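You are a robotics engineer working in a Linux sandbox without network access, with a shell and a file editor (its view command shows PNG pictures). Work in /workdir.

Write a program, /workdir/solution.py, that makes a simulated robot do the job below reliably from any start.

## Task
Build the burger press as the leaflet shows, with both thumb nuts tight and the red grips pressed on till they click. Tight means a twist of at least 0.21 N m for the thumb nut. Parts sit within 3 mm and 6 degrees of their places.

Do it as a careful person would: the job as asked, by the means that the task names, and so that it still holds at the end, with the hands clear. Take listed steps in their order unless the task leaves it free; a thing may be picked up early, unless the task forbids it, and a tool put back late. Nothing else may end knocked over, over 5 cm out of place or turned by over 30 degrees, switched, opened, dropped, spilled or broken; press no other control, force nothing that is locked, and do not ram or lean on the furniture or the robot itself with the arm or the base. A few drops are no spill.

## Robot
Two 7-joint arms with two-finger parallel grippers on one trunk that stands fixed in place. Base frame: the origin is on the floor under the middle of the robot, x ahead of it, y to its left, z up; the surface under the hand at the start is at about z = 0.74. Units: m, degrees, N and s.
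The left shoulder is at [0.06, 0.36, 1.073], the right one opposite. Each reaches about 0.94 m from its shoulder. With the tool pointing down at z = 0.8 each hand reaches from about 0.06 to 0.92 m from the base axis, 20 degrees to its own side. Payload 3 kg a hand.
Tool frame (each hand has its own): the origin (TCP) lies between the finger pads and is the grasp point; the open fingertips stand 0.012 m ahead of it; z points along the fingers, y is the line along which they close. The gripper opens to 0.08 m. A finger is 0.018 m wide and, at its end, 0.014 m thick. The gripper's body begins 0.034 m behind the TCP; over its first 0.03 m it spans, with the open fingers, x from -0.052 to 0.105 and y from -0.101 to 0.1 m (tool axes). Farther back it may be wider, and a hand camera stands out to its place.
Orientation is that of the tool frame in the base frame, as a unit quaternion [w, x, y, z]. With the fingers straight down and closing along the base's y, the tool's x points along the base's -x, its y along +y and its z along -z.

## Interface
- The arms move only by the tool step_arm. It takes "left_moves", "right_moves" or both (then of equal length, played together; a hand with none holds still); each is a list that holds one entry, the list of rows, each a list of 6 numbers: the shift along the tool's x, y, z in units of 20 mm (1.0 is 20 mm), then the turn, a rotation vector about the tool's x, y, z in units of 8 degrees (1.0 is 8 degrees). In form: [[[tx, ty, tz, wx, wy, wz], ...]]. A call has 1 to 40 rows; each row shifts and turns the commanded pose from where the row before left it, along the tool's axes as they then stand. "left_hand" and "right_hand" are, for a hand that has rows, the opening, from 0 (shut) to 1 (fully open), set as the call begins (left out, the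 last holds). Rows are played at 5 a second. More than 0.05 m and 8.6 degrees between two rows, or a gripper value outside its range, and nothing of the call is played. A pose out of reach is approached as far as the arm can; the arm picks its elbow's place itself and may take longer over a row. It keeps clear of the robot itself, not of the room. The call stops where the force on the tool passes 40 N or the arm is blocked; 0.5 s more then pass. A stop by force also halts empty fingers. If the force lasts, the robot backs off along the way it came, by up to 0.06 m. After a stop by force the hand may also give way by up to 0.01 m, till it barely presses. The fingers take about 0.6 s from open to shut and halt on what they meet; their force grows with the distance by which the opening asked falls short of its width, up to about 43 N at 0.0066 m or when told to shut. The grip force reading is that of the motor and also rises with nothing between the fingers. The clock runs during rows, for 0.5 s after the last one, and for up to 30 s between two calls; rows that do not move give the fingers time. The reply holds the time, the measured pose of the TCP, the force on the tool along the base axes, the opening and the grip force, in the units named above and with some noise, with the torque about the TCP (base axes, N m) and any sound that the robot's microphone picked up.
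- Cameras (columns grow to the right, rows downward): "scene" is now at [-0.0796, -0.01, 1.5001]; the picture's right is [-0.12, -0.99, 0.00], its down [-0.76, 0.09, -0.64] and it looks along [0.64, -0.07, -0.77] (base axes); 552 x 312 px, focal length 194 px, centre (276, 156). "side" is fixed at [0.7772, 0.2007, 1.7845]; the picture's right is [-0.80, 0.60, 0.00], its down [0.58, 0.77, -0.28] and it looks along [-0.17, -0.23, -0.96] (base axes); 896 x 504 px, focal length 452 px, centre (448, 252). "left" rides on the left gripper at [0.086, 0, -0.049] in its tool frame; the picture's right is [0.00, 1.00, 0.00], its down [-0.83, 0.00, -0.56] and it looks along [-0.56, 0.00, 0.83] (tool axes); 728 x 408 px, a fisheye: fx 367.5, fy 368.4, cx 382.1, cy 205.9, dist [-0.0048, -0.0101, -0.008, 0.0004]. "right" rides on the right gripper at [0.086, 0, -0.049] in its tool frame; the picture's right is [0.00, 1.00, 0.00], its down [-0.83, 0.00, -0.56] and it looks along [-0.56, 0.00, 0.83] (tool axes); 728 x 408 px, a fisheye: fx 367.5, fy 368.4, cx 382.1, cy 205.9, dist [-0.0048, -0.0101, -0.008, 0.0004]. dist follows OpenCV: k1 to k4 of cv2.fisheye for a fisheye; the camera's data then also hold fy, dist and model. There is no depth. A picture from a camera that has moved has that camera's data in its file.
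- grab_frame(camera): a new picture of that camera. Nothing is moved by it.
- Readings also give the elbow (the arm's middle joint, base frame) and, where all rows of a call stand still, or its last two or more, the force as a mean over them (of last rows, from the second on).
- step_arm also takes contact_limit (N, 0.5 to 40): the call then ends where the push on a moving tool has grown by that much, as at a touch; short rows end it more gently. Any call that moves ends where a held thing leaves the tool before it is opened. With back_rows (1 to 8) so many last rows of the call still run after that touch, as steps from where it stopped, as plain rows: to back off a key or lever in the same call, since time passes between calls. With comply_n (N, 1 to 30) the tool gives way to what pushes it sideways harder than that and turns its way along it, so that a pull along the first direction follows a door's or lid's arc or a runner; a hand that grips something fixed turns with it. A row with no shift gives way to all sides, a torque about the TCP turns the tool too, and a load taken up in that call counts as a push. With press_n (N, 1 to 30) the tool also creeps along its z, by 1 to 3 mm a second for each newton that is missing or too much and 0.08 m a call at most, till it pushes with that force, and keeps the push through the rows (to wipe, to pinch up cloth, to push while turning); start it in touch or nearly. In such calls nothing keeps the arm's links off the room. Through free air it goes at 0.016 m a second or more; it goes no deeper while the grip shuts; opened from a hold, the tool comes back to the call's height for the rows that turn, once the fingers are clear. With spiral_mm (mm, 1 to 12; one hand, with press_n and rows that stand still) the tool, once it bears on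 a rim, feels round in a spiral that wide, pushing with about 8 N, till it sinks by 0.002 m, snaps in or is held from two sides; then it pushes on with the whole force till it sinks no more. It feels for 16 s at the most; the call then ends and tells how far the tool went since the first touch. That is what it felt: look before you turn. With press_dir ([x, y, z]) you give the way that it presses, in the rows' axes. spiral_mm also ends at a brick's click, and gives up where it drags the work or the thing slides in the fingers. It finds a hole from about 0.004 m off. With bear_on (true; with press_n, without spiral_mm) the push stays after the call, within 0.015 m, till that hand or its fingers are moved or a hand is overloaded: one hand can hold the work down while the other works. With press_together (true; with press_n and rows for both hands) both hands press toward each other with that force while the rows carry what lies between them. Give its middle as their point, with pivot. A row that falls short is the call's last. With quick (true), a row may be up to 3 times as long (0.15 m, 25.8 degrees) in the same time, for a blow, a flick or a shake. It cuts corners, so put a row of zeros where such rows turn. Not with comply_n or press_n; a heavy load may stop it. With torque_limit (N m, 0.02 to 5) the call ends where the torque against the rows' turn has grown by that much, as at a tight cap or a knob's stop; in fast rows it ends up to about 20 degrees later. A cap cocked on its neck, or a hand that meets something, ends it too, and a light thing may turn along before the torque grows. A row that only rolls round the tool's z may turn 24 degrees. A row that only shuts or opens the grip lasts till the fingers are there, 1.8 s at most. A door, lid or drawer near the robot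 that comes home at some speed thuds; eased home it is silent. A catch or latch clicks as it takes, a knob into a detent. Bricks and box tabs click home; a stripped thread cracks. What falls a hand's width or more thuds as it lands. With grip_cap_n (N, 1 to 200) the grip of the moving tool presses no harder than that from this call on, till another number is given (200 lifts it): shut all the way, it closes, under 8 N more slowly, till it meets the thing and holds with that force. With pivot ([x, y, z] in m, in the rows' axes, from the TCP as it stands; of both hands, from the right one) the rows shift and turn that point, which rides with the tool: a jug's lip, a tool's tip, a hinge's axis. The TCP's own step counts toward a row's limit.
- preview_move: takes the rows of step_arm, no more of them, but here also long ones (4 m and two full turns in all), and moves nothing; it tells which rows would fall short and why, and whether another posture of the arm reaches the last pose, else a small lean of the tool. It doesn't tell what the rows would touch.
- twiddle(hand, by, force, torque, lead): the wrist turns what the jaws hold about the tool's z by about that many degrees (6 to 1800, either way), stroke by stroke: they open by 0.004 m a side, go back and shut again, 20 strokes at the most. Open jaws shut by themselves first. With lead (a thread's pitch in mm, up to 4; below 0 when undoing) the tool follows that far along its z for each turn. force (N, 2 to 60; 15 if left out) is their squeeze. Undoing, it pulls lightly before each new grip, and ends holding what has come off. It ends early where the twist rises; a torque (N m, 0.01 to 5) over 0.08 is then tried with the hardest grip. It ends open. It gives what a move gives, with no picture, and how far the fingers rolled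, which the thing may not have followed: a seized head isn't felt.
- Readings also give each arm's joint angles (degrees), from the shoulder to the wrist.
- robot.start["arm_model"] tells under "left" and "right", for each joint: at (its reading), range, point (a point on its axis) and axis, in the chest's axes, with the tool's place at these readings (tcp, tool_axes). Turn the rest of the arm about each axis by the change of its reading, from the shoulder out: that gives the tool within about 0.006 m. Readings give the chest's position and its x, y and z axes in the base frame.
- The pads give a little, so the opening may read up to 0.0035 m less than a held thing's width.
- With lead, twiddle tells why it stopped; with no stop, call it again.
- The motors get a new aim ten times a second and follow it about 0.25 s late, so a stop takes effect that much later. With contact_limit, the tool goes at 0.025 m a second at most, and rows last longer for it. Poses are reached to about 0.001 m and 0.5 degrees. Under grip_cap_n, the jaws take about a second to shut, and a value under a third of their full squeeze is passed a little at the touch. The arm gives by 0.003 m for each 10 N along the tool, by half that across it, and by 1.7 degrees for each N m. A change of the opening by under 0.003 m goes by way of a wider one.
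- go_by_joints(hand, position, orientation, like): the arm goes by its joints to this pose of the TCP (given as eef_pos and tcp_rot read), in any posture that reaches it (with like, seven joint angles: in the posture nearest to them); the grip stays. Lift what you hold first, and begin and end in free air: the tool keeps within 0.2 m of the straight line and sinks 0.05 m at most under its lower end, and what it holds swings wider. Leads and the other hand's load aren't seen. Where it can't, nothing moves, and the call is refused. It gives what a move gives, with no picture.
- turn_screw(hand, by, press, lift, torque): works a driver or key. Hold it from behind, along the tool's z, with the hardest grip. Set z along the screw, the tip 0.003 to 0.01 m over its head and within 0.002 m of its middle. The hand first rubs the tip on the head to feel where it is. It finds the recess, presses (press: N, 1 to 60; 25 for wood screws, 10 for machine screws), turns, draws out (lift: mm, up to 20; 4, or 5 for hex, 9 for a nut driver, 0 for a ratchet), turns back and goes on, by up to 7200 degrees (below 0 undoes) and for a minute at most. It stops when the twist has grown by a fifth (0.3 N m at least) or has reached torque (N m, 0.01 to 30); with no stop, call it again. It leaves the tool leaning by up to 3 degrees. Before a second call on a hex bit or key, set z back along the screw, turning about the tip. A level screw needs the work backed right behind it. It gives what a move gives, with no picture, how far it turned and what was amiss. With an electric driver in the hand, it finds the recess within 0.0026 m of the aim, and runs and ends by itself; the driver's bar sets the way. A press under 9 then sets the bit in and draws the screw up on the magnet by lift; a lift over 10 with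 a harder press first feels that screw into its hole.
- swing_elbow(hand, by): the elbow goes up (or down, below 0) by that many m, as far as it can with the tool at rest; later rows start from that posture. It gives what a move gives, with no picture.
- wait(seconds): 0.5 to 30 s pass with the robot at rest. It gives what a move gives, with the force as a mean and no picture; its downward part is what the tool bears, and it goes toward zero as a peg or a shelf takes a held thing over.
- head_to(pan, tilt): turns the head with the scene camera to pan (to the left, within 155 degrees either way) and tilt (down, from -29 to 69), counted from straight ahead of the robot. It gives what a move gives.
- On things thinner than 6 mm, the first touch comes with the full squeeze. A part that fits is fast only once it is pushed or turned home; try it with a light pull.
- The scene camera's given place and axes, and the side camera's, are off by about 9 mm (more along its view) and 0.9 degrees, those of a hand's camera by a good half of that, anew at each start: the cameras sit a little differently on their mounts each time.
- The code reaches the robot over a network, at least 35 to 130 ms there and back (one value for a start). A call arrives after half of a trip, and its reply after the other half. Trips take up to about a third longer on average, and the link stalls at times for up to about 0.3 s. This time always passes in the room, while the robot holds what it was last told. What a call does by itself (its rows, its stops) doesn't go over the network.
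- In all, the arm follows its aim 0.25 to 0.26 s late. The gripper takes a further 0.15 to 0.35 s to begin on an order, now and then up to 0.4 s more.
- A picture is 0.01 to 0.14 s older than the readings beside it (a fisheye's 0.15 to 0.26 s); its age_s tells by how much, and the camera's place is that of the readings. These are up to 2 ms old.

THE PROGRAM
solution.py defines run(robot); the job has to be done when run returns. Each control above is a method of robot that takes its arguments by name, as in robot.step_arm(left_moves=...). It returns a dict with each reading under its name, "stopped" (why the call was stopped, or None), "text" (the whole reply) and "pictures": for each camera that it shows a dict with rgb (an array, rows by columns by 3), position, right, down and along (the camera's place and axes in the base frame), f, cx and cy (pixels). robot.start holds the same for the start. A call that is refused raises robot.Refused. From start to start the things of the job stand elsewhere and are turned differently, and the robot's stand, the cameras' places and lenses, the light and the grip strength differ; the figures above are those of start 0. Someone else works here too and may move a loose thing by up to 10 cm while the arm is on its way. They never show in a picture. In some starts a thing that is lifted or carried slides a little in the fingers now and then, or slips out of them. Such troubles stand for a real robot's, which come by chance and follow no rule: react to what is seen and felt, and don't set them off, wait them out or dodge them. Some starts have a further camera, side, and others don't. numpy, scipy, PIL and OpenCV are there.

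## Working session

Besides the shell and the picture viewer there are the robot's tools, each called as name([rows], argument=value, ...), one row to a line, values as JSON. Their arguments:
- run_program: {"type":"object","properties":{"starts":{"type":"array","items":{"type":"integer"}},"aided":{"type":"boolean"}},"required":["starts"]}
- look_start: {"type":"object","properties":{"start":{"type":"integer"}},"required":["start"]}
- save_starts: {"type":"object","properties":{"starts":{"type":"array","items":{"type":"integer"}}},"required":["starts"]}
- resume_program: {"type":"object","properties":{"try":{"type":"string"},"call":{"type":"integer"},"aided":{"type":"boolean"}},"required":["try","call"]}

Start 0 reads:
time_s: 0.0
left_eef_pos: [0.5063, 0.2535, 1.0719]
left_tcp_rot: [0.0, 0.0, 1.0, 0.0]
left_ft_force: [0.4, 0.1, 0.4]
left_torque: [0.01, 0.02, 0.0]
left_grip_width: 0.0801
left_grasp_force: 0.1
left_joint angles: [7.2, -15.2, 5.9, 135.2, 1.8, 60.0, 12.0]
left_elbow: [0.0546, 0.3523, 1.4001]
right_eef_pos: [0.5443, -0.223, 1.084]
right_tcp_rot: [0.0, 0.0, 1.0, 0.0]
right_ft_force: [0.4, 0.6, 0.6]
right_torque: [-0.02, 0.03, -0.02]
right_grip_width: 0.0799
right_grasp_force: 0.0
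right_joint angles: [9.7, -8.1, 5.9, 125.9, 0.9, 62.2, 15.1]
right_elbow: [0.0948, -0.346, 1.3965]
chest position: [-0.0002, -0.0002, 1.0731]
chest axes: [[1.0, 0.0, 0.0], [0.0, 1.0, 0.0], [0.0, 0.0, 1.0]]
head pan, tilt: [-6.7, 50.2]
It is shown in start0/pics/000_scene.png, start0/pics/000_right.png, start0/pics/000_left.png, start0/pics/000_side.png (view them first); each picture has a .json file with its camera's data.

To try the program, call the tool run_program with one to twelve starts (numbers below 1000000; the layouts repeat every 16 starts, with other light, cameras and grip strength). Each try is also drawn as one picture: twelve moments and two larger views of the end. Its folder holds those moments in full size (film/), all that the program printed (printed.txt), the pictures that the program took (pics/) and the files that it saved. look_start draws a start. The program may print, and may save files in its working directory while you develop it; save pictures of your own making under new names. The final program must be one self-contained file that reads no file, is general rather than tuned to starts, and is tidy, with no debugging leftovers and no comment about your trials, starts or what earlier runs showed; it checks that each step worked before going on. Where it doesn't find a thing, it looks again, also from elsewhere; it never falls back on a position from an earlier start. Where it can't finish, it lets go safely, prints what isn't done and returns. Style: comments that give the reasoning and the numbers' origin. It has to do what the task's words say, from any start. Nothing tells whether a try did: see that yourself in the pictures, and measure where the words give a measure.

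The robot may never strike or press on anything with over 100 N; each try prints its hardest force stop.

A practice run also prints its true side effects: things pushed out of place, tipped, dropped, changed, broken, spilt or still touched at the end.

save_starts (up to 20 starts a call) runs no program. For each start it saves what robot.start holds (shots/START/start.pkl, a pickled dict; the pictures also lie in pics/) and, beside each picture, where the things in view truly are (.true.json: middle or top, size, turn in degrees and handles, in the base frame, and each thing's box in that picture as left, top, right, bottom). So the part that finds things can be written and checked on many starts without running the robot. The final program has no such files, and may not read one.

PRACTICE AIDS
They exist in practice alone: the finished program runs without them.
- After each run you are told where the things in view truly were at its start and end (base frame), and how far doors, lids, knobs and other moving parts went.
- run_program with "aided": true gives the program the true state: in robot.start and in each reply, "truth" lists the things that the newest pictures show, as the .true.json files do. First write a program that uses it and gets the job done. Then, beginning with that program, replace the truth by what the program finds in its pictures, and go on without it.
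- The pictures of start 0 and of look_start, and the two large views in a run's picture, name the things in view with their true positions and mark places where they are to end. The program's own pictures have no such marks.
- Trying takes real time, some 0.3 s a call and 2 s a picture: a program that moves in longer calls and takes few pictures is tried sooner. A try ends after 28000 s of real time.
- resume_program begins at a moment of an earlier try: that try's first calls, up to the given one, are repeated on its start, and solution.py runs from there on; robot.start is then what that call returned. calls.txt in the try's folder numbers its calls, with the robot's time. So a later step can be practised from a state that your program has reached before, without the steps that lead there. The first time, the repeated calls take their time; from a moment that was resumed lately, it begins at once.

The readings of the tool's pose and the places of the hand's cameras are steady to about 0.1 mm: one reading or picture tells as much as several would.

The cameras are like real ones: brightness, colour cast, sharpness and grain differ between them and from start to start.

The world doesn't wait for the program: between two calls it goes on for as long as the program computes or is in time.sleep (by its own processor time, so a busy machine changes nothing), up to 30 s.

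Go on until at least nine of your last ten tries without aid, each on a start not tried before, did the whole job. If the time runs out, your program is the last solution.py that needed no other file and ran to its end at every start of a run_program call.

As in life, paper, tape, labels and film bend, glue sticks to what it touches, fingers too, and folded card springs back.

```bash
cd /workdir; ls -laR . | head -60; nproc; free -g; python3 -c "import numpy, scipy, cv2, PIL; print(numpy.__version__, scipy.__version__, cv2.__version__, PIL.__version__)"; python3 --version
```

```text
.:
total 16
drwxr-xr-x  4 agent agent 4096 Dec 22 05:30 .
drwxr-xr-x 22 root  root  4096 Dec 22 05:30 ..
drwxr-xr-x  2 agent agent 4096 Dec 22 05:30 pics
drwxr-xr-x  3 agent agent 4096 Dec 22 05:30 start0

./pics:
total 8
drwxr-xr-x 2 agent agent 4096 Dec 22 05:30 .
drwxr-xr-x 4 agent agent 4096 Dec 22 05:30 ..

./start0:
total 12
drwxr-xr-x 3 agent agent 4096 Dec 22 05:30 .
drwxr-xr-x 4 agent agent 4096 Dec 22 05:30 ..
drwxr-xr-x 2 agent agent 4096 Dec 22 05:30 pics

./start0/pics:
total 1644
drwxr-xr-x 2 agent agent   4096 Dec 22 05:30 .
drwxr-xr-x 3 agent agent   4096 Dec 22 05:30 ..
-rw-r--r-- 1 agent agent    272 Jan  1  1970 000_left.json
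-rw-r--r-- 1 agent agent 411101 Jan  1  1970 000_left.png
-rw-r--r-- 1 agent agent    274 Jan  1  1970 000_right.json
-rw-r--r-- 1 agent agent 382217 Jan  1  1970 000_right.png
-rw-r--r-- 1 agent agent    194 Jan  1  1970 000_scene.json
-rw-r--r-- 1 agent agent 246471 Jan  1  1970 000_scene.png
-rw-r--r-- 1 agent agent    197 Jan  1  1970 000_side.json
-rw-r--r-- 1 agent agent 608055 Jan  1  1970 000_side.png
2
               total        used        free      shared  buff/cache   available
Mem:               3           0           3           0           0           3
Swap:              0           0           0
2.3.5 1.16.1 4.12.0 12.3.0
Python 3.13.15
```

View /workdir/start0/pics/000_scene.png

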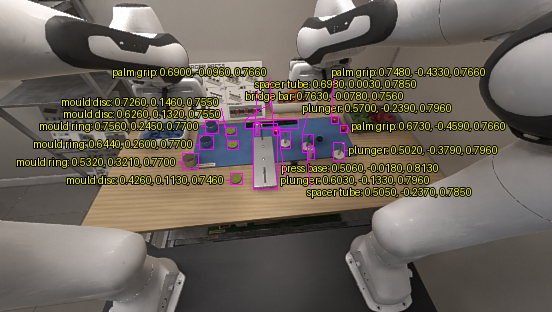

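View /workdir/start0/pics/000_right.png

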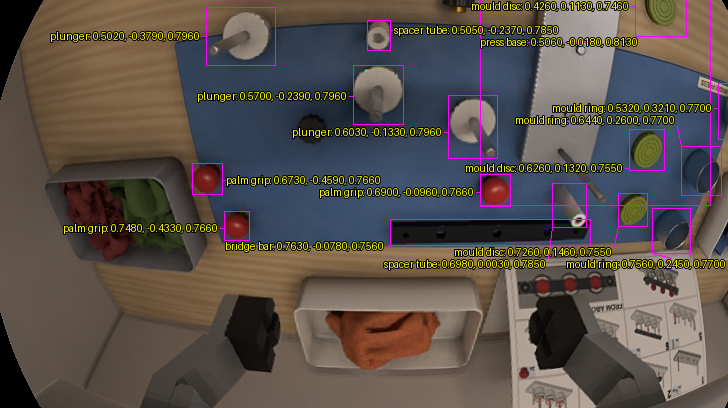

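View /workdir/start0/pics/000_left.png

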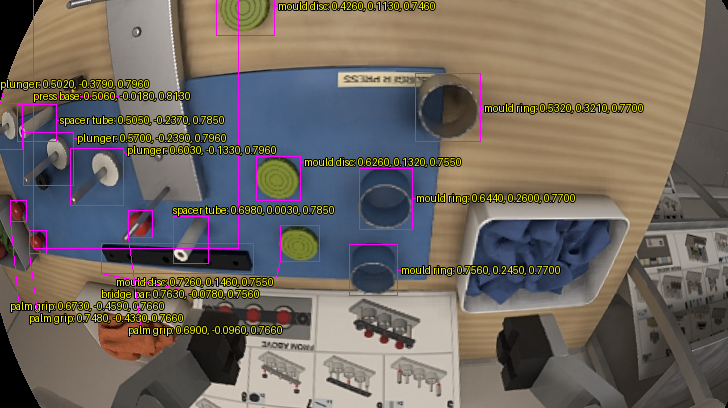

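View /workdir/start0/pics/000_side.png

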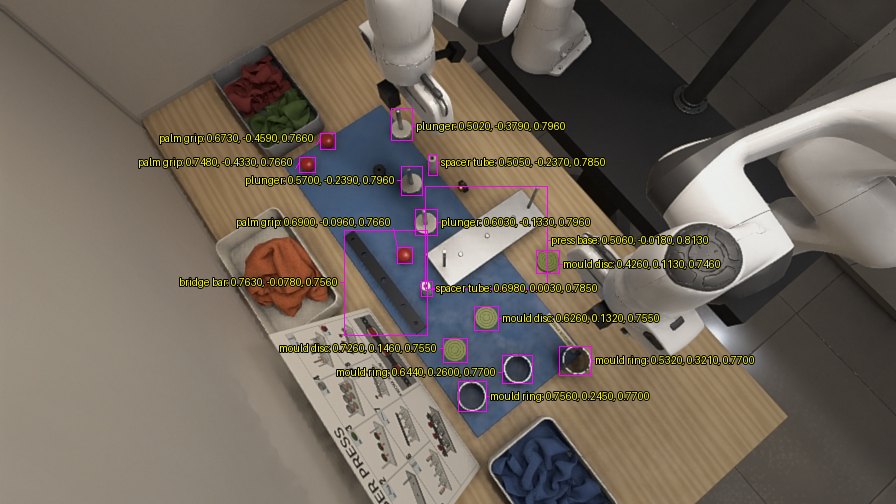

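save_starts(starts=[0,1,2,3,4,5,6,7,8,9,10,11,12,13,14,15])

```text
shots/0: start.pkl, pics/000_scene.true.json, pics/000_right.true.json, pics/000_left.true.json, pics/000_side.true.json
shots/1: start.pkl, pics/000_scene.true.json, pics/000_right.true.json, pics/000_left.true.json, pics/000_side.true.json
shots/2: start.pkl, pics/000_scene.true.json, pics/000_right.true.json, pics/000_left.true.json, pics/000_side.true.json
shots/3: start.pkl, pics/000_scene.true.json, pics/000_right.true.json, pics/000_left.true.json, pics/000_side.true.json
shots/4: start.pkl, pics/000_scene.true.json, pics/000_right.true.json, pics/000_left.true.json, pics/000_side.true.json
shots/5: start.pkl, pics/000_scene.true.json, pics/000_right.true.json, pics/000_left.true.json, pics/000_side.true.json
shots/6: start.pkl, pics/000_scene.true.json, pics/000_right.true.json, pics/000_left.true.json, pics/000_side.true.json
shots/7: start.pkl, pics/000_scene.true.json, pics/000_right.true.json, pics/000_left.true.json, pics/000_side.true.json
shots/8: start.pkl, pics/000_scene.true.json, pics/000_right.true.json, pics/000_left.true.json, pics/000_side.true.json
shots/9: start.pkl, pics/000_scene.true.json, pics/000_right.true.json, pics/000_left.true.json, pics/000_side.true.json
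shots/10: start.pkl, pics/000_scene.true.json, pics/000_right.true.json, pics/000_left.true.json, pics/000_side.true.json
shots/11: start.pkl, pics/000_scene.true.json, pics/000_right.true.json, pics/000_left.true.json, pics/000_side.true.json
shots/12: start.pkl, pics/000_scene.true.json, pics/000_right.true.json, pics/000_left.true.json, pics/000_side.true.json
shots/13: start.pkl, pics/000_scene.true.json, pics/000_right.true.json, pics/000_left.true.json, pics/000_side.true.json
shots/14: start.pkl, pics/000_scene.true.json, pics/000_right.true.json, pics/000_left.true.json, pics/000_side.true.json
shots/15: start.pkl, pics/000_scene.true.json, pics/000_right.true.json, pics/000_left.true.json, pics/000_side.true.json
```

```bash
cd /workdir; cat start0/pics/*.json; ls shots shots/0 shots/0/pics
```

```text
{"position": [0.4203, 0.2535, 1.1211], "right": [-0.0002, 1.0, -0.0007], "down": [0.8272, 0.0005, 0.562], "along": [0.562, -0.0005, -0.8272], "f": 367.5, "cx": 382.1, "cy": 205.9, "fy": 368.4, "dist": [-0.0048, -0.0101, -0.008, 0.0004], "model": "fisheye", "age_s": 0.224}{"position": [0.4594, -0.2222, 1.1326], "right": [-0.0001, 1.0, -0.001], "down": [0.8272, 0.0006, 0.5618], "along": [0.5618, -0.0007, -0.8272], "f": 367.5, "cx": 382.1, "cy": 205.9, "fy": 368.4, "dist": [-0.0048, -0.0101, -0.008, 0.0004], "model": "fisheye", "age_s": 0.225}{"position": [-0.0796, -0.01, 1.5001], "right": [-0.1171, -0.9931, 0.0], "down": [-0.7627, 0.09, -0.6404], "along": [0.636, -0.075, -0.768], "f": 194.5, "cx": 276.0, "cy": 156.0, "age_s": 0.022}{"position": [0.7772, 0.2007, 1.7845], "right": [-0.7992, 0.601, 0.0], "down": [0.5763, 0.7664, -0.2838], "along": [-0.1706, -0.2268, -0.9589], "f": 451.5, "cx": 448.0, "cy": 252.0, "age_s": 0.022}shots:
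0
1
10
11
12
13
14
15
2
3
4
5
6
7
8
9

shots/0:
pics
start.pkl

shots/0/pics:
000_left.json
000_left.png
000_left.true.json
000_right.json
000_right.png
000_right.true.json
000_scene.json
000_scene.png
000_scene.true.json
000_side.json
000_side.png
000_side.true.json
```

```bash
cd /workdir; python3 -c "
import pickle, json, numpy as np
s=pickle.load(open('shots/0/start.pkl','rb'))
def show(k,v,ind=0):
    if isinstance(v,dict):
        print(' '*ind+str(k)+':')
        for kk,vv in v.items(): show(kk,vv,ind+2)
    elif isinstance(v,np.ndarray) and v.size>30: print(' '*ind+str(k),v.shape,v.dtype)
    else: print(' '*ind+str(k),repr(v))
show('s',s)
"; cat shots/0/pics/000_side.true.json
```

```text
s:
  stopped None
  text 'time_s: 0.0\nleft_eef_pos: [0.5063, 0.2535, 1.0719]\nleft_tcp_rot: [0.0, 0.0, 1.0, 0.0]\nleft_ft_force: [0.4, 0.1, 0.4]\nleft_torque: [0.01, 0.02, 0.0]\nleft_grip_width: 0.0801\nleft_grasp_force: 0.1\nleft_joint angles: [7.2, -15.2, 5.9, 135.2, 1.8, 60.0, 12.0]\nleft_elbow: [0.0546, 0.3523, 1.4001]\nright_eef_pos: [0.5443, -0.223, 1.084]\nright_tcp_rot: [0.0, 0.0, 1.0, 0.0]\nright_ft_force: [0.4, 0.6, 0.6]\nright_torque: [-0.02, 0.03, -0.02]\nright_grip_width: 0.0799\nright_grasp_force: 0.0\nright_joint angles: [9.7, -8.1, 5.9, 125.9, 0.9, 62.2, 15.1]\nright_elbow: [0.0948, -0.346, 1.3965]\nchest position: [-0.0002, -0.0002, 1.0731]\nchest axes: [[1.0, 0.0, 0.0], [0.0, 1.0, 0.0], [0.0, 0.0, 1.0]]\nhead pan, tilt: [-6.7, 50.2]'
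  time_s 0.0
  left_eef_pos [0.5063, 0.2535, 1.0719]
  left_tcp_rot [0.0, 0.0, 1.0, 0.0]
  left_ft_force [0.4, 0.1, 0.4]
  left_torque [0.01, 0.02, 0.0]
  left_grip_width 0.0801
  left_grasp_force 0.1
  left_joint angles [7.2, -15.2, 5.9, 135.2, 1.8, 60.0, 12.0]
  left_elbow [0.0546, 0.3523, 1.4001]
  right_eef_pos [0.5443, -0.223, 1.084]
  right_tcp_rot [0.0, 0.0, 1.0, 0.0]
  right_ft_force [0.4, 0.6, 0.6]
  right_torque [-0.02, 0.03, -0.02]
  right_grip_width 0.0799
  right_grasp_force 0.0
  right_joint angles [9.7, -8.1, 5.9, 125.9, 0.9, 62.2, 15.1]
  right_elbow [0.0948, -0.346, 1.3965]
  chest position [-0.0002, -0.0002, 1.0731]
  chest axes [[1.0, 0.0, 0.0], [0.0, 1.0, 0.0], [0.0, 0.0, 1.0]]
  head pan, tilt [-6.7, 50.2]
  pictures:
    scene:
      position array([-0.0796, -0.01  ,  1.5001])
      right array([-0.1171, -0.9931,  0.    ])
      down array([-0.7627,  0.09  , -0.6404])
      along array([ 0.636, -0.075, -0.768])
      f 194.5
      cx 276.0
      cy 156.0
      age_s 0.022
      rgb (312, 552, 3) uint8
    right:
      position array([ 0.4594, -0.2222,  1.1326])
      right array([-1.e-04,  1.e+00, -1.e-03])
      down array([8.272e-01, 6.000e-04, 5.618e-01])
      along array([ 5.618e-01, -7.000e-04, -8.272e-01])
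      f 367.5
      cx 382.1
      cy 205.9
      fy 368.4
      dist array([-0.0048, -0.0101, -0.008 ,  0.0004])
      model 'fisheye'
      age_s 0.225
      rgb (408, 728, 3) uint8
    left:
      position array([0.4203, 0.2535, 1.1211])
      right array([-2.e-04,  1.e+00, -7.e-04])
      down array([8.272e-01, 5.000e-04, 5.620e-01])
      along array([ 5.620e-01, -5.000e-04, -8.272e-01])
      f 367.5
      cx 382.1
      cy 205.9
      fy 368.4
      dist array([-0.0048, -0.0101, -0.008 ,  0.0004])
      model 'fisheye'
      age_s 0.224
      rgb (408, 728, 3) uint8
    side:
      position array([0.7772, 0.2007, 1.7845])
      right array([-0.7992,  0.601 ,  0.    ])
      down array([ 0.5763,  0.7664, -0.2838])
      along array([-0.1706, -0.2268, -0.9589])
      f 451.5
      cx 448.0
      cy 252.0
      age_s 0.022
      rgb (504, 896, 3) uint8
  arm_model:
    left:
      at [7.24, -15.24, 5.86, 135.17, 1.77, 60.01, 12.01]
      range [[-164.0, 164.0], [-99.0, 99.0], [-164.0, 164.0], [6.0, 174.0], [-164.0, 164.0], [-33.0, 179.0], [-209.0, 119.0]]
      point [[0.06, 0.36, 0.0], [0.06, 0.36, 0.0], [-0.0224, 0.3705, 0.3049], [0.0551, 0.3521, 0.3265], [0.4202, 0.2719, 0.206], [0.4202, 0.2719, 0.206], [0.5062, 0.2535, 0.099]]
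      axis [[0.0, 0.0, -1.0], [0.1261, 0.992, 0.0], [0.2608, -0.0332, -0.9648], [0.2231, 0.9744, 0.0268], [-0.8472, 0.1802, 0.4998], [0.2081, 0.9781, 0.0], [-0.0001, 0.0, 1.0]]
      slides [False, False, False, False, False, False, False]
      tcp [0.5062, 0.2535, -0.001]
      tool_axes [[-1.0, 0.0001, -0.0001], [0.0001, 1.0, 0.0], [0.0001, 0.0, -1.0]]
    right:
      at [9.67, -8.12, 5.89, 125.9, 0.94, 62.17, 15.07]
      range [[-164.0, 164.0], [-99.0, 99.0], [-164.0, 164.0], [6.0, 174.0], [-164.0, 164.0], [-33.0, 179.0], [-209.0, 119.0]]
      point [[0.06, -0.36, 0.0], [0.06, -0.36, 0.0], [0.016, -0.3675, 0.3128], [0.0947, -0.3455, 0.3244], [0.4594, -0.2459, 0.2181], [0.4594, -0.2459, 0.2181], [0.5444, -0.2231, 0.1111]]
      axis [[0.0, 0.0, 1.0], [-0.168, 0.9858, 0.0], [-0.1392, -0.0237, 0.99], [-0.2672, 0.9635, -0.0145], [0.854, 0.2298, -0.4667], [-0.2599, 0.9657, 0.0], [0.0, 0.0, -1.0]]
      slides [False, False, False, False, False, False, False]
      tcp [0.5444, -0.2231, 0.0111]
      tool_axes [[-1.0, 0.0001, 0.0], [0.0001, 1.0, 0.0], [0.0, 0.0, -1.0]]
{"time_s": 0.0, "things": [{"name": "press base", "centre": [0.506, -0.018, 0.813], "size": [0.29, 0.1, 0.131], "yaw": -1.0, "tilt": 1, "foot_top_z": [0.744, 0.882], "box": [425, 186, 547, 289]}, {"name": "mould disc", "centre": [0.426, 0.113, 0.746], "size": [0.053, 0.053, 0.011], "yaw": -98.0, "tilt": 0, "foot_top_z": [0.74, 0.751], "box": [536, 250, 559, 273]}, {"name": "mould ring", "centre": [0.532, 0.321, 0.77], "size": [0.059, 0.059, 0.04], "yaw": 55.0, "tilt": 0, "foot_top_z": [0.75, 0.79], "box": [559, 346, 591, 375]}, {"name": "plunger", "centre": [0.57, -0.239, 0.796], "size": [0.053, 0.053, 0.093], "yaw": -115.0, "tilt": 0, "foot_top_z": [0.75, 0.843], "box": [401, 166, 422, 195]}, {"name": "mould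 disc", "centre": [0.626, 0.132, 0.755], "size": [0.053, 0.053, 0.011], "yaw": -7.0, "tilt": 0, "foot_top_z": [0.75, 0.761], "box": [474, 306, 498, 330]}, {"name": "mould ring", "centre": [0.644, 0.26, 0.77], "size": [0.059, 0.059, 0.04], "yaw": -77.0, "tilt": 0, "foot_top_z": [0.75, 0.79], "box": [502, 355, 532, 383]}, {"name": "plunger", "centre": [0.502, -0.379, 0.796], "size": [0.053, 0.053, 0.093], "yaw": -135.0, "tilt": 0, "foot_top_z": [0.75, 0.843], "box": [391, 108, 412, 140]}, {"name": "mould disc", "centre": [0.726, 0.146, 0.755], "size": [0.053, 0.053, 0.011], "yaw": 87.0, "tilt": 0, "foot_top_z": [0.75, 0.761], "box": [443, 338, 467, 362]}, {"name": "mould ring", "centre": [0.756, 0.245, 0.77], "size": [0.059, 0.059, 0.04], "yaw": -73.0, "tilt": 0, "foot_top_z": [0.75, 0.79], "box": [458, 381, 486, 411]}, {"name": "plunger", "centre": [0.603, -0.133, 0.796], "size": [0.053, 0.053, 0.093], "yaw": -149.0, "tilt": 0, "foot_top_z": [0.75, 0.843], "box": [415, 209, 437, 235]}, {"name": "bridge bar", "centre": [0.763, -0.078, 0.756], "size": [0.29, 0.03, 0.012], "yaw": -89.0, "tilt": 0, "foot_top_z": [0.75, 0.762], "box": [344, 230, 427, 335]}, {"name": "spacer tube", "centre": [0.698, 0.003, 0.785], "size": [0.02, 0.02, 0.07], "yaw": 8.0, "tilt": 0, "foot_top_z": [0.75, 0.82], "box": [421, 281, 432, 296]}, {"name": "spacer tube", "centre": [0.505, -0.237, 0.785], "size": [0.02, 0.02, 0.07], "yaw": 146.0, "tilt": 0, "foot_top_z": [0.75, 0.82], "box": [428, 155, 437, 175]}, {"name": "palm grip", "centre": [0.673, -0.459, 0.766], "size": [0.036, 0.036, 0.032], "yaw": 163.0, "tilt": 0, "foot_top_z": [0.75, 0.782], "box": [320, 133, 335, 149]}, {"name": "palm grip", "centre": [0.748, -0.433, 0.766], "size": [0.036, 0.036, 0.032], "yaw": -2.0, "tilt": 0, "foot_top_z":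 [0.75, 0.782], "box": [299, 157, 315, 172]}, {"name": "palm grip", "centre": [0.69, -0.096, 0.766], "size": [0.036, 0.036, 0.032], "yaw": 75.0, "tilt": 0, "foot_top_z": [0.75, 0.782], "box": [397, 247, 412, 263]}]}
```

```bash
cd /workdir; mkdir -p dev view; cat > dev/mont.py <<'E'
import pickle, numpy as np, cv2, sys
from PIL import Image
cam=sys.argv[1]; starts=[int(a) for a in sys.argv[3:]]
ims=[]
for s in starts:
    d=pickle.load(open(f'shots/{s}/start.pkl','rb'))
    if cam in d['pictures']:
        im=d['pictures'][cam]['rgb'].copy()
        cv2.putText(im,str(s),(10,30),0,1,(255,255,0),2)
        ims.append(im)
while len(ims)%2: ims.append(np.zeros_like(ims[0]))
rows=[np.hstack(ims[i:i+2]) for i in range(0,len(ims),2)]
Image.fromarray(np.vstack(rows)).save(sys.argv[2])
E
python3 dev/mont.py side view/side_a.png 0 1 2 3 4 5; python3 - <<'E'
import json,glob
for s in range(16):
    th={}
    for f in glob.glob(f'/workdir/shots/{s}/pics/*.true.json'):
        for t in json.load(open(f))['things']:
            th[(t['name'],tuple(t['centre']))]=t
    print('start',s)
    for k in sorted(th): 
        t=th[k]; print('  ',t['name'],t['centre'],t['size'],t['yaw'],t['tilt'],t['foot_top_z'], {a:b for a,b in t.items() if a not in ('name','centre','size','yaw','tilt','foot_top_z','box')})
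    if s==3: break
E
```

```text
start 0
   bridge bar [0.763, -0.078, 0.756] [0.29, 0.03, 0.012] -89.0 0 [0.75, 0.762] {}
   mould disc [0.426, 0.113, 0.746] [0.053, 0.053, 0.011] -98.0 0 [0.74, 0.751] {}
   mould disc [0.626, 0.132, 0.755] [0.053, 0.053, 0.011] -7.0 0 [0.75, 0.761] {}
   mould disc [0.726, 0.146, 0.755] [0.053, 0.053, 0.011] 87.0 0 [0.75, 0.761] {}
   mould ring [0.532, 0.321, 0.77] [0.059, 0.059, 0.04] 55.0 0 [0.75, 0.79] {}
   mould ring [0.644, 0.26, 0.77] [0.059, 0.059, 0.04] -77.0 0 [0.75, 0.79] {}
   mould ring [0.756, 0.245, 0.77] [0.059, 0.059, 0.04] -73.0 0 [0.75, 0.79] {}
   palm grip [0.673, -0.459, 0.766] [0.036, 0.036, 0.032] 163.0 0 [0.75, 0.782] {}
   palm grip [0.69, -0.096, 0.766] [0.036, 0.036, 0.032] 75.0 0 [0.75, 0.782] {}
   palm grip [0.748, -0.433, 0.766] [0.036, 0.036, 0.032] -2.0 0 [0.75, 0.782] {}
   plunger [0.502, -0.379, 0.796] [0.053, 0.053, 0.093] -135.0 0 [0.75, 0.843] {}
   plunger [0.57, -0.239, 0.796] [0.053, 0.053, 0.093] -115.0 0 [0.75, 0.843] {}
   plunger [0.603, -0.133, 0.796] [0.053, 0.053, 0.093] -149.0 0 [0.75, 0.843] {}
   press base [0.506, -0.018, 0.813] [0.29, 0.1, 0.131] -1.0 1 [0.744, 0.882] {}
   spacer tube [0.505, -0.237, 0.785] [0.02, 0.02, 0.07] 146.0 0 [0.75, 0.82] {}
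   spacer tube [0.698, 0.003, 0.785] [0.02, 0.02, 0.07] 8.0 0 [0.75, 0.82] {}
start 1
   bridge bar [0.768, -0.17, 0.756] [0.29, 0.03, 0.012] -89.0 0 [0.75, 0.762] {}
   mould disc [0.515, 0.186, 0.755] [0.053, 0.053, 0.011] -162.0 0 [0.75, 0.761] {}
   mould disc [0.563, 0.03, 0.755] [0.053, 0.053, 0.011] -90.0 0 [0.75, 0.761] {}
   mould disc [0.653, 0.033, 0.755] [0.053, 0.053, 0.011] -90.0 0 [0.75, 0.761] {}
   mould ring [0.467, 0.063, 0.76] [0.059, 0.059, 0.04] 32.0 0 [0.74, 0.78] {}
   mould ring [0.625, 0.201, 0.77] [0.059, 0.059, 0.04] 118.0 0 [0.75, 0.79] {}
   mould ring [0.752, 0.134, 0.77] [0.059, 0.059, 0.04] -90.0 0 [0.75, 0.79] {}
   palm grip [0.403, -0.543, 0.757] [0.036, 0.036, 0.032] 29.0 73 [0.733, 0.781] {}
   palm grip [0.66, -0.563, 0.766] [0.036, 0.036, 0.032] 4.0 0 [0.75, 0.782] {}
   palm grip [0.768, -0.451, 0.766] [0.036, 0.036, 0.032] -173.0 0 [0.75, 0.782] {}
   plunger [0.471, -0.341, 0.787] [0.053, 0.053, 0.093] -154.0 0 [0.74, 0.833] {}
   plunger [0.479, -0.483, 0.791] [0.053, 0.053, 0.093] -78.0 15 [0.738, 0.845] {}
   plunger [0.644, -0.406, 0.796] [0.053, 0.053, 0.093] 159.0 0 [0.75, 0.843] {}
   press base [0.588, -0.17, 0.815] [0.29, 0.1, 0.131] -90.0 0 [0.75, 0.881] {}
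   spacer tube [0.725, 0.062, 0.785] [0.02, 0.02, 0.07] -170.0 0 [0.75, 0.82] {}
   spacer tube [0.78, 0.21, 0.785] [0.02, 0.02, 0.07] -162.0 0 [0.75, 0.82] {}
start 2
   bridge bar [0.818, -0.27, 0.756] [0.29, 0.03, 0.012] -89.0 0 [0.75, 0.762] {}
   mould disc [0.54, 0.008, 0.752] [0.053, 0.053, 0.011] 170.0 15 [0.739, 0.765] {}
   mould disc [0.742, -0.148, 0.755] [0.053, 0.053, 0.011] 36.0 0 [0.75, 0.761] {}
   mould disc [0.805, -0.004, 0.755] [0.053, 0.053, 0.011] 93.0 0 [0.75, 0.761] {}
   mould ring [0.679, -0.048, 0.77] [0.059, 0.059, 0.04] -140.0 0 [0.75, 0.79] {}
   mould ring [0.701, 0.093, 0.77] [0.059, 0.059, 0.04] 71.0 0 [0.75, 0.79] {}
   mould ring [0.799, 0.095, 0.77] [0.059, 0.059, 0.04] 141.0 0 [0.75, 0.79] {}
   palm grip [0.517, -0.44, 0.756] [0.036, 0.036, 0.032] 74.0 0 [0.74, 0.772] {}
   palm grip [0.771, -0.667, 0.766] [0.036, 0.036, 0.032] -136.0 0 [0.75, 0.782] {}
   palm grip [0.846, -0.568, 0.766] [0.036, 0.036, 0.032] -138.0 0 [0.75, 0.782] {}
   plunger [0.516, -0.576, 0.787] [0.053, 0.053, 0.093] -22.0 0 [0.74, 0.833] {}
   plunger [0.675, -0.562, 0.796] [0.053, 0.053, 0.093] 160.0 0 [0.75, 0.843] {}
   plunger [0.758, -0.586, 0.796] [0.053, 0.053, 0.093] -132.0 0 [0.75, 0.843] {}
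   press base [0.638, -0.27, 0.815] [0.29, 0.1, 0.131] -90.0 0 [0.75, 0.881] {}
   spacer tube [0.512, -0.166, 0.749] [0.02, 0.02, 0.07] -91.0 90 [0.736, 0.762] {}
   spacer tube [0.729, -0.32, 0.785] [0.02, 0.02, 0.07] -131.0 0 [0.75, 0.82] {}
start 3
   bridge bar [0.758, -0.292, 0.756] [0.29, 0.03, 0.012] -104.0 0 [0.75, 0.762] {}
   mould disc [0.594, 0.036, 0.755] [0.053, 0.053, 0.011] 25.0 0 [0.75, 0.761] {}
   mould disc [0.71, 0.008, 0.755] [0.053, 0.053, 0.011] 11.0 0 [0.75, 0.761] {}
   mould disc [0.795, 0.038, 0.755] [0.053, 0.053, 0.011] -90.0 0 [0.75, 0.761] {}
   mould ring [0.539, 0.148, 0.767] [0.059, 0.059, 0.04] -116.0 14 [0.737, 0.796] {}
   mould ring [0.67, 0.163, 0.77] [0.059, 0.059, 0.04] 47.0 0 [0.75, 0.79] {}
   mould ring [0.794, 0.174, 0.77] [0.059, 0.059, 0.04] -85.0 0 [0.75, 0.79] {}
   palm grip [0.452, -0.42, 0.757] [0.036, 0.036, 0.032] 76.0 72 [0.728, 0.786] {}
   palm grip [0.632, -0.41, 0.766] [0.036, 0.036, 0.032] 135.0 0 [0.75, 0.782] {}
   palm grip [0.726, -0.554, 0.766] [0.036, 0.036, 0.032] -115.0 0 [0.75, 0.782] {}
   plunger [0.562, -0.553, 0.796] [0.053, 0.053, 0.093] -21.0 0 [0.75, 0.843] {}
   plunger [0.652, -0.543, 0.796] [0.053, 0.053, 0.093] -76.0 0 [0.75, 0.843] {}
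   plunger [0.737, -0.069, 0.796] [0.053, 0.053, 0.093] -3.0 0 [0.75, 0.843] {}
   press base [0.528, -0.213, 0.812] [0.29, 0.1, 0.131] 113.0 3 [0.739, 0.885] {}
   spacer tube [0.723, -0.122, 0.785] [0.02, 0.02, 0.07] 81.0 0 [0.75, 0.82] {}
   spacer tube [0.887, -0.237, 0.775] [0.02, 0.02, 0.07] -160.0 0 [0.74, 0.81] {}
```

View /workdir/view/side_a.png

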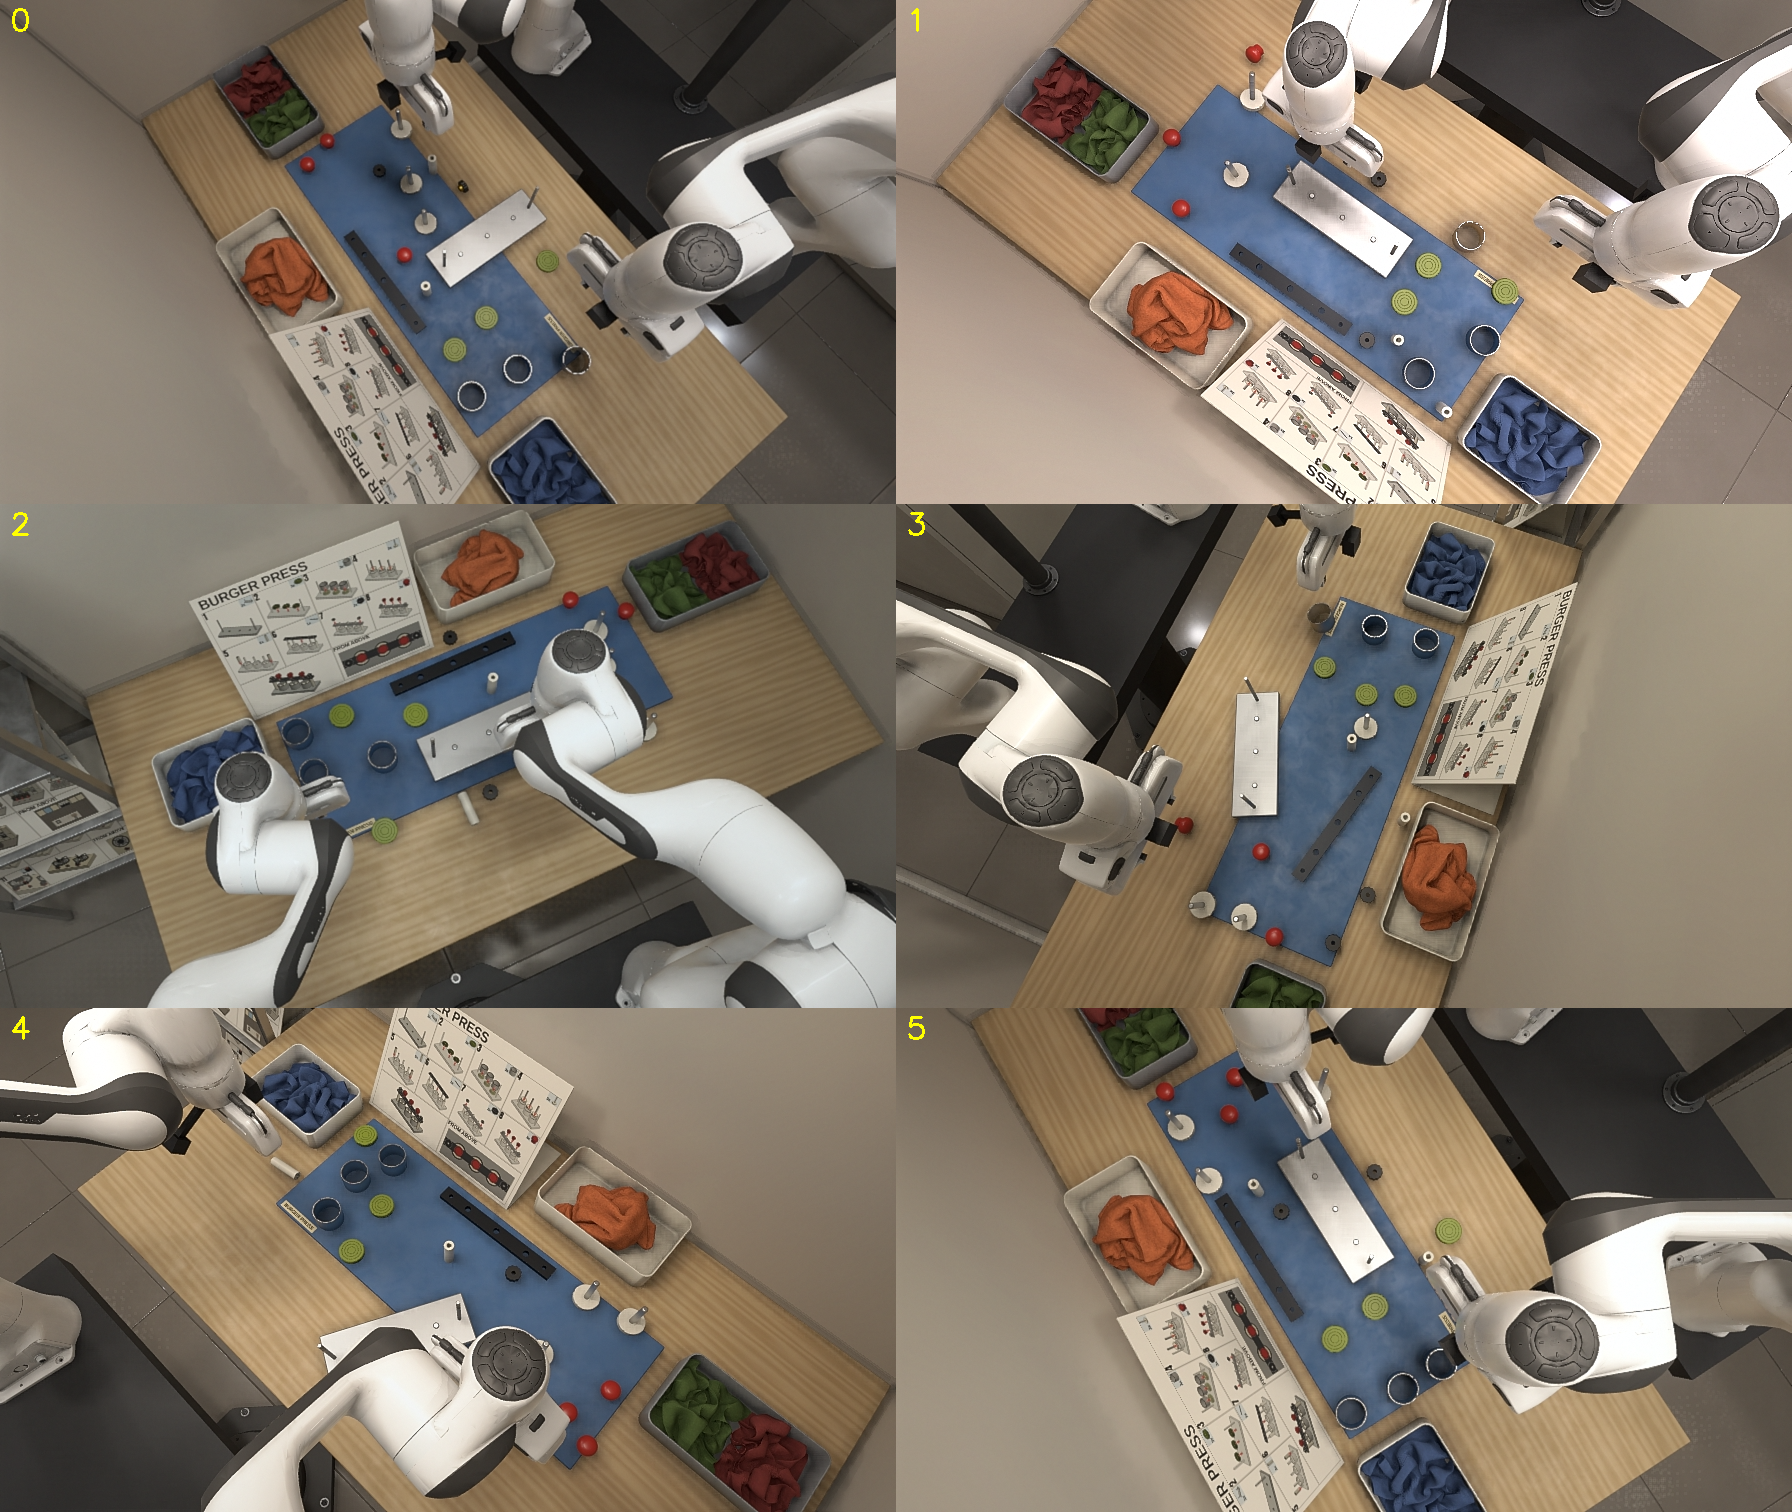

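```bash
cd /workdir; python3 dev/mont.py side view/side_b.png 6 7 8 9 10 11; python3 dev/mont.py side view/side_c.png 12 13 14 15;  python3 - <<'E'
import json,glob
for s in range(4,16):
    th={}
    for f in glob.glob(f'/workdir/shots/{s}/pics/*.true.json'):
        for t in json.load(open(f))['things']:
            th[(t['name'],tuple(t['centre']))]=t
    print('start',s, len(th))
    for k in sorted(th): 
        t=th[k]
        if t['tilt']>0 or t['name'] in('press base','bridge bar') or t['foot_top_z'][0]<0.745 : print('  ',t['name'],t['centre'],t['yaw'],t['tilt'],t['foot_top_z'], {a:b for a,b in t.items() if a not in ('name','centre','size','yaw','tilt','foot_top_z','box')})
E
```

```text
start 4 16
   bridge bar [0.818, -0.17, 0.756] -89.0 0 [0.75, 0.762] {}
   press base [0.514, -0.176, 0.811] 149.0 2 [0.739, 0.883] {}
   spacer tube [0.626, 0.28, 0.749] 7.0 90 [0.736, 0.762] {}
start 5 16
   bridge bar [0.768, -0.17, 0.756] -89.0 0 [0.75, 0.762] {}
   mould disc [0.414, -0.014, 0.746] -177.0 0 [0.74, 0.751] {}
   plunger [0.479, -0.398, 0.791] -67.0 16 [0.737, 0.846] {}
   press base [0.588, -0.17, 0.815] -90.0 0 [0.75, 0.881] {}
   spacer tube [0.489, 0.008, 0.775] 55.0 0 [0.74, 0.81] {}
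start 6 16
   bridge bar [0.768, -0.22, 0.756] -89.0 0 [0.75, 0.762] {}
   mould disc [0.427, -0.246, 0.746] 92.0 0 [0.74, 0.751] {}
   mould disc [0.484, 0.01, 0.751] 68.0 13 [0.738, 0.765] {}
   mould ring [0.477, -0.159, 0.765] -30.0 11 [0.738, 0.793] {}
   palm grip [0.475, -0.397, 0.756] -137.0 0 [0.74, 0.772] {}
   palm grip [0.486, -0.518, 0.756] -130.0 0 [0.74, 0.772] {}
   plunger [0.823, -0.482, 0.792] -71.0 19 [0.737, 0.847] {}
   press base [0.588, -0.22, 0.815] -90.0 0 [0.75, 0.881] {}
start 7 16
   bridge bar [0.818, -0.12, 0.756] -89.0 0 [0.75, 0.762] {}
   mould disc [0.492, -0.039, 0.746] -91.0 0 [0.74, 0.751] {}
   plunger [0.876, -0.319, 0.792] -98.0 17 [0.739, 0.845] {}
   press base [0.638, -0.12, 0.815] -90.0 0 [0.75, 0.881] {}
   spacer tube [0.517, -0.196, 0.775] 98.0 0 [0.74, 0.81] {}
   spacer tube [0.867, -0.25, 0.775] 160.0 0 [0.74, 0.81] {}
start 8 16
   bridge bar [0.795, -0.257, 0.756] -88.0 0 [0.75, 0.762] {}
   mould ring [0.473, -0.066, 0.76] -120.0 0 [0.74, 0.78] {}
   mould ring [0.594, 0.144, 0.767] -66.0 15 [0.738, 0.796] {}
   palm grip [0.844, -0.496, 0.76] 83.0 139 [0.734, 0.785] {}
   press base [0.588, -0.27, 0.815] -90.0 0 [0.75, 0.881] {}
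start 9 16
   bridge bar [0.785, 0.047, 0.756] 93.0 0 [0.75, 0.762] {}
   mould ring [0.473, 0.236, 0.76] 118.0 0 [0.74, 0.78] {}
   plunger [0.475, -0.014, 0.791] 122.0 14 [0.737, 0.845] {}
   press base [0.588, 0.03, 0.815] -90.0 0 [0.75, 0.881] {}
start 10 16
   bridge bar [0.818, -0.07, 0.756] -89.0 0 [0.75, 0.762] {}
   mould disc [0.551, 0.141, 0.755] -135.0 23 [0.736, 0.774] {}
   plunger [0.526, -0.093, 0.791] -104.0 14 [0.738, 0.844] {}
   press base [0.638, -0.07, 0.815] -90.0 0 [0.75, 0.881] {}
   spacer tube [0.88, -0.214, 0.775] 74.0 0 [0.74, 0.81] {}
start 11 16
   bridge bar [0.818, -0.12, 0.756] -89.0 0 [0.75, 0.762] {}
   mould ring [0.522, 0.14, 0.76] -166.0 0 [0.74, 0.78] {}
   palm grip [0.516, -0.3, 0.756] -97.0 0 [0.74, 0.772] {}
   plunger [0.529, -0.378, 0.792] 176.0 16 [0.739, 0.844] {}
   press base [0.514, -0.116, 0.811] -138.0 2 [0.739, 0.884] {}
start 12 16
   bridge bar [0.868, -0.07, 0.756] -89.0 0 [0.75, 0.762] {}
   mould disc [0.529, 0.012, 0.746] 80.0 0 [0.74, 0.751] {}
   mould disc [0.53, -0.123, 0.746] -171.0 0 [0.74, 0.751] {}
   mould ring [0.568, 0.154, 0.76] -136.0 0 [0.74, 0.78] {}
   palm grip [0.573, -0.333, 0.756] 151.0 0 [0.74, 0.772] {}
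   press base [0.688, -0.07, 0.815] -90.0 0 [0.75, 0.881] {}
start 13 16
   bridge bar [0.768, -0.12, 0.756] -89.0 0 [0.75, 0.762] {}
   mould disc [0.403, 0.004, 0.746] 128.0 0 [0.74, 0.751] {}
   plunger [0.476, -0.419, 0.787] -162.0 0 [0.74, 0.833] {}
   plunger [0.48, -0.128, 0.792] -1.0 16 [0.739, 0.844] {}
   press base [0.588, -0.12, 0.815] -90.0 0 [0.75, 0.881] {}
start 14 16
   bridge bar [0.768, -0.17, 0.756] -89.0 0 [0.75, 0.762] {}
   mould disc [0.486, 0.08, 0.752] -162.0 14 [0.738, 0.765] {}
   palm grip [0.468, -0.445, 0.756] -132.0 0 [0.74, 0.772] {}
   palm grip [0.826, -0.388, 0.756] -30.0 0 [0.74, 0.772] {}
   plunger [0.829, -0.455, 0.791] 82.0 15 [0.739, 0.844] {}
   press base [0.53, -0.18, 0.815] -64.0 0 [0.75, 0.881] {}
start 15 16
   bridge bar [0.768, 0.03, 0.756] -89.0 0 [0.75, 0.762] {}
   mould ring [0.473, 0.171, 0.76] -23.0 0 [0.74, 0.78] {}
   plunger [0.475, -0.054, 0.791] 35.0 13 [0.737, 0.845] {}
   press base [0.588, 0.03, 0.815] -90.0 0 [0.75, 0.881] {}
   spacer tube [0.482, 0.243, 0.775] -86.0 0 [0.74, 0.81] {}
```

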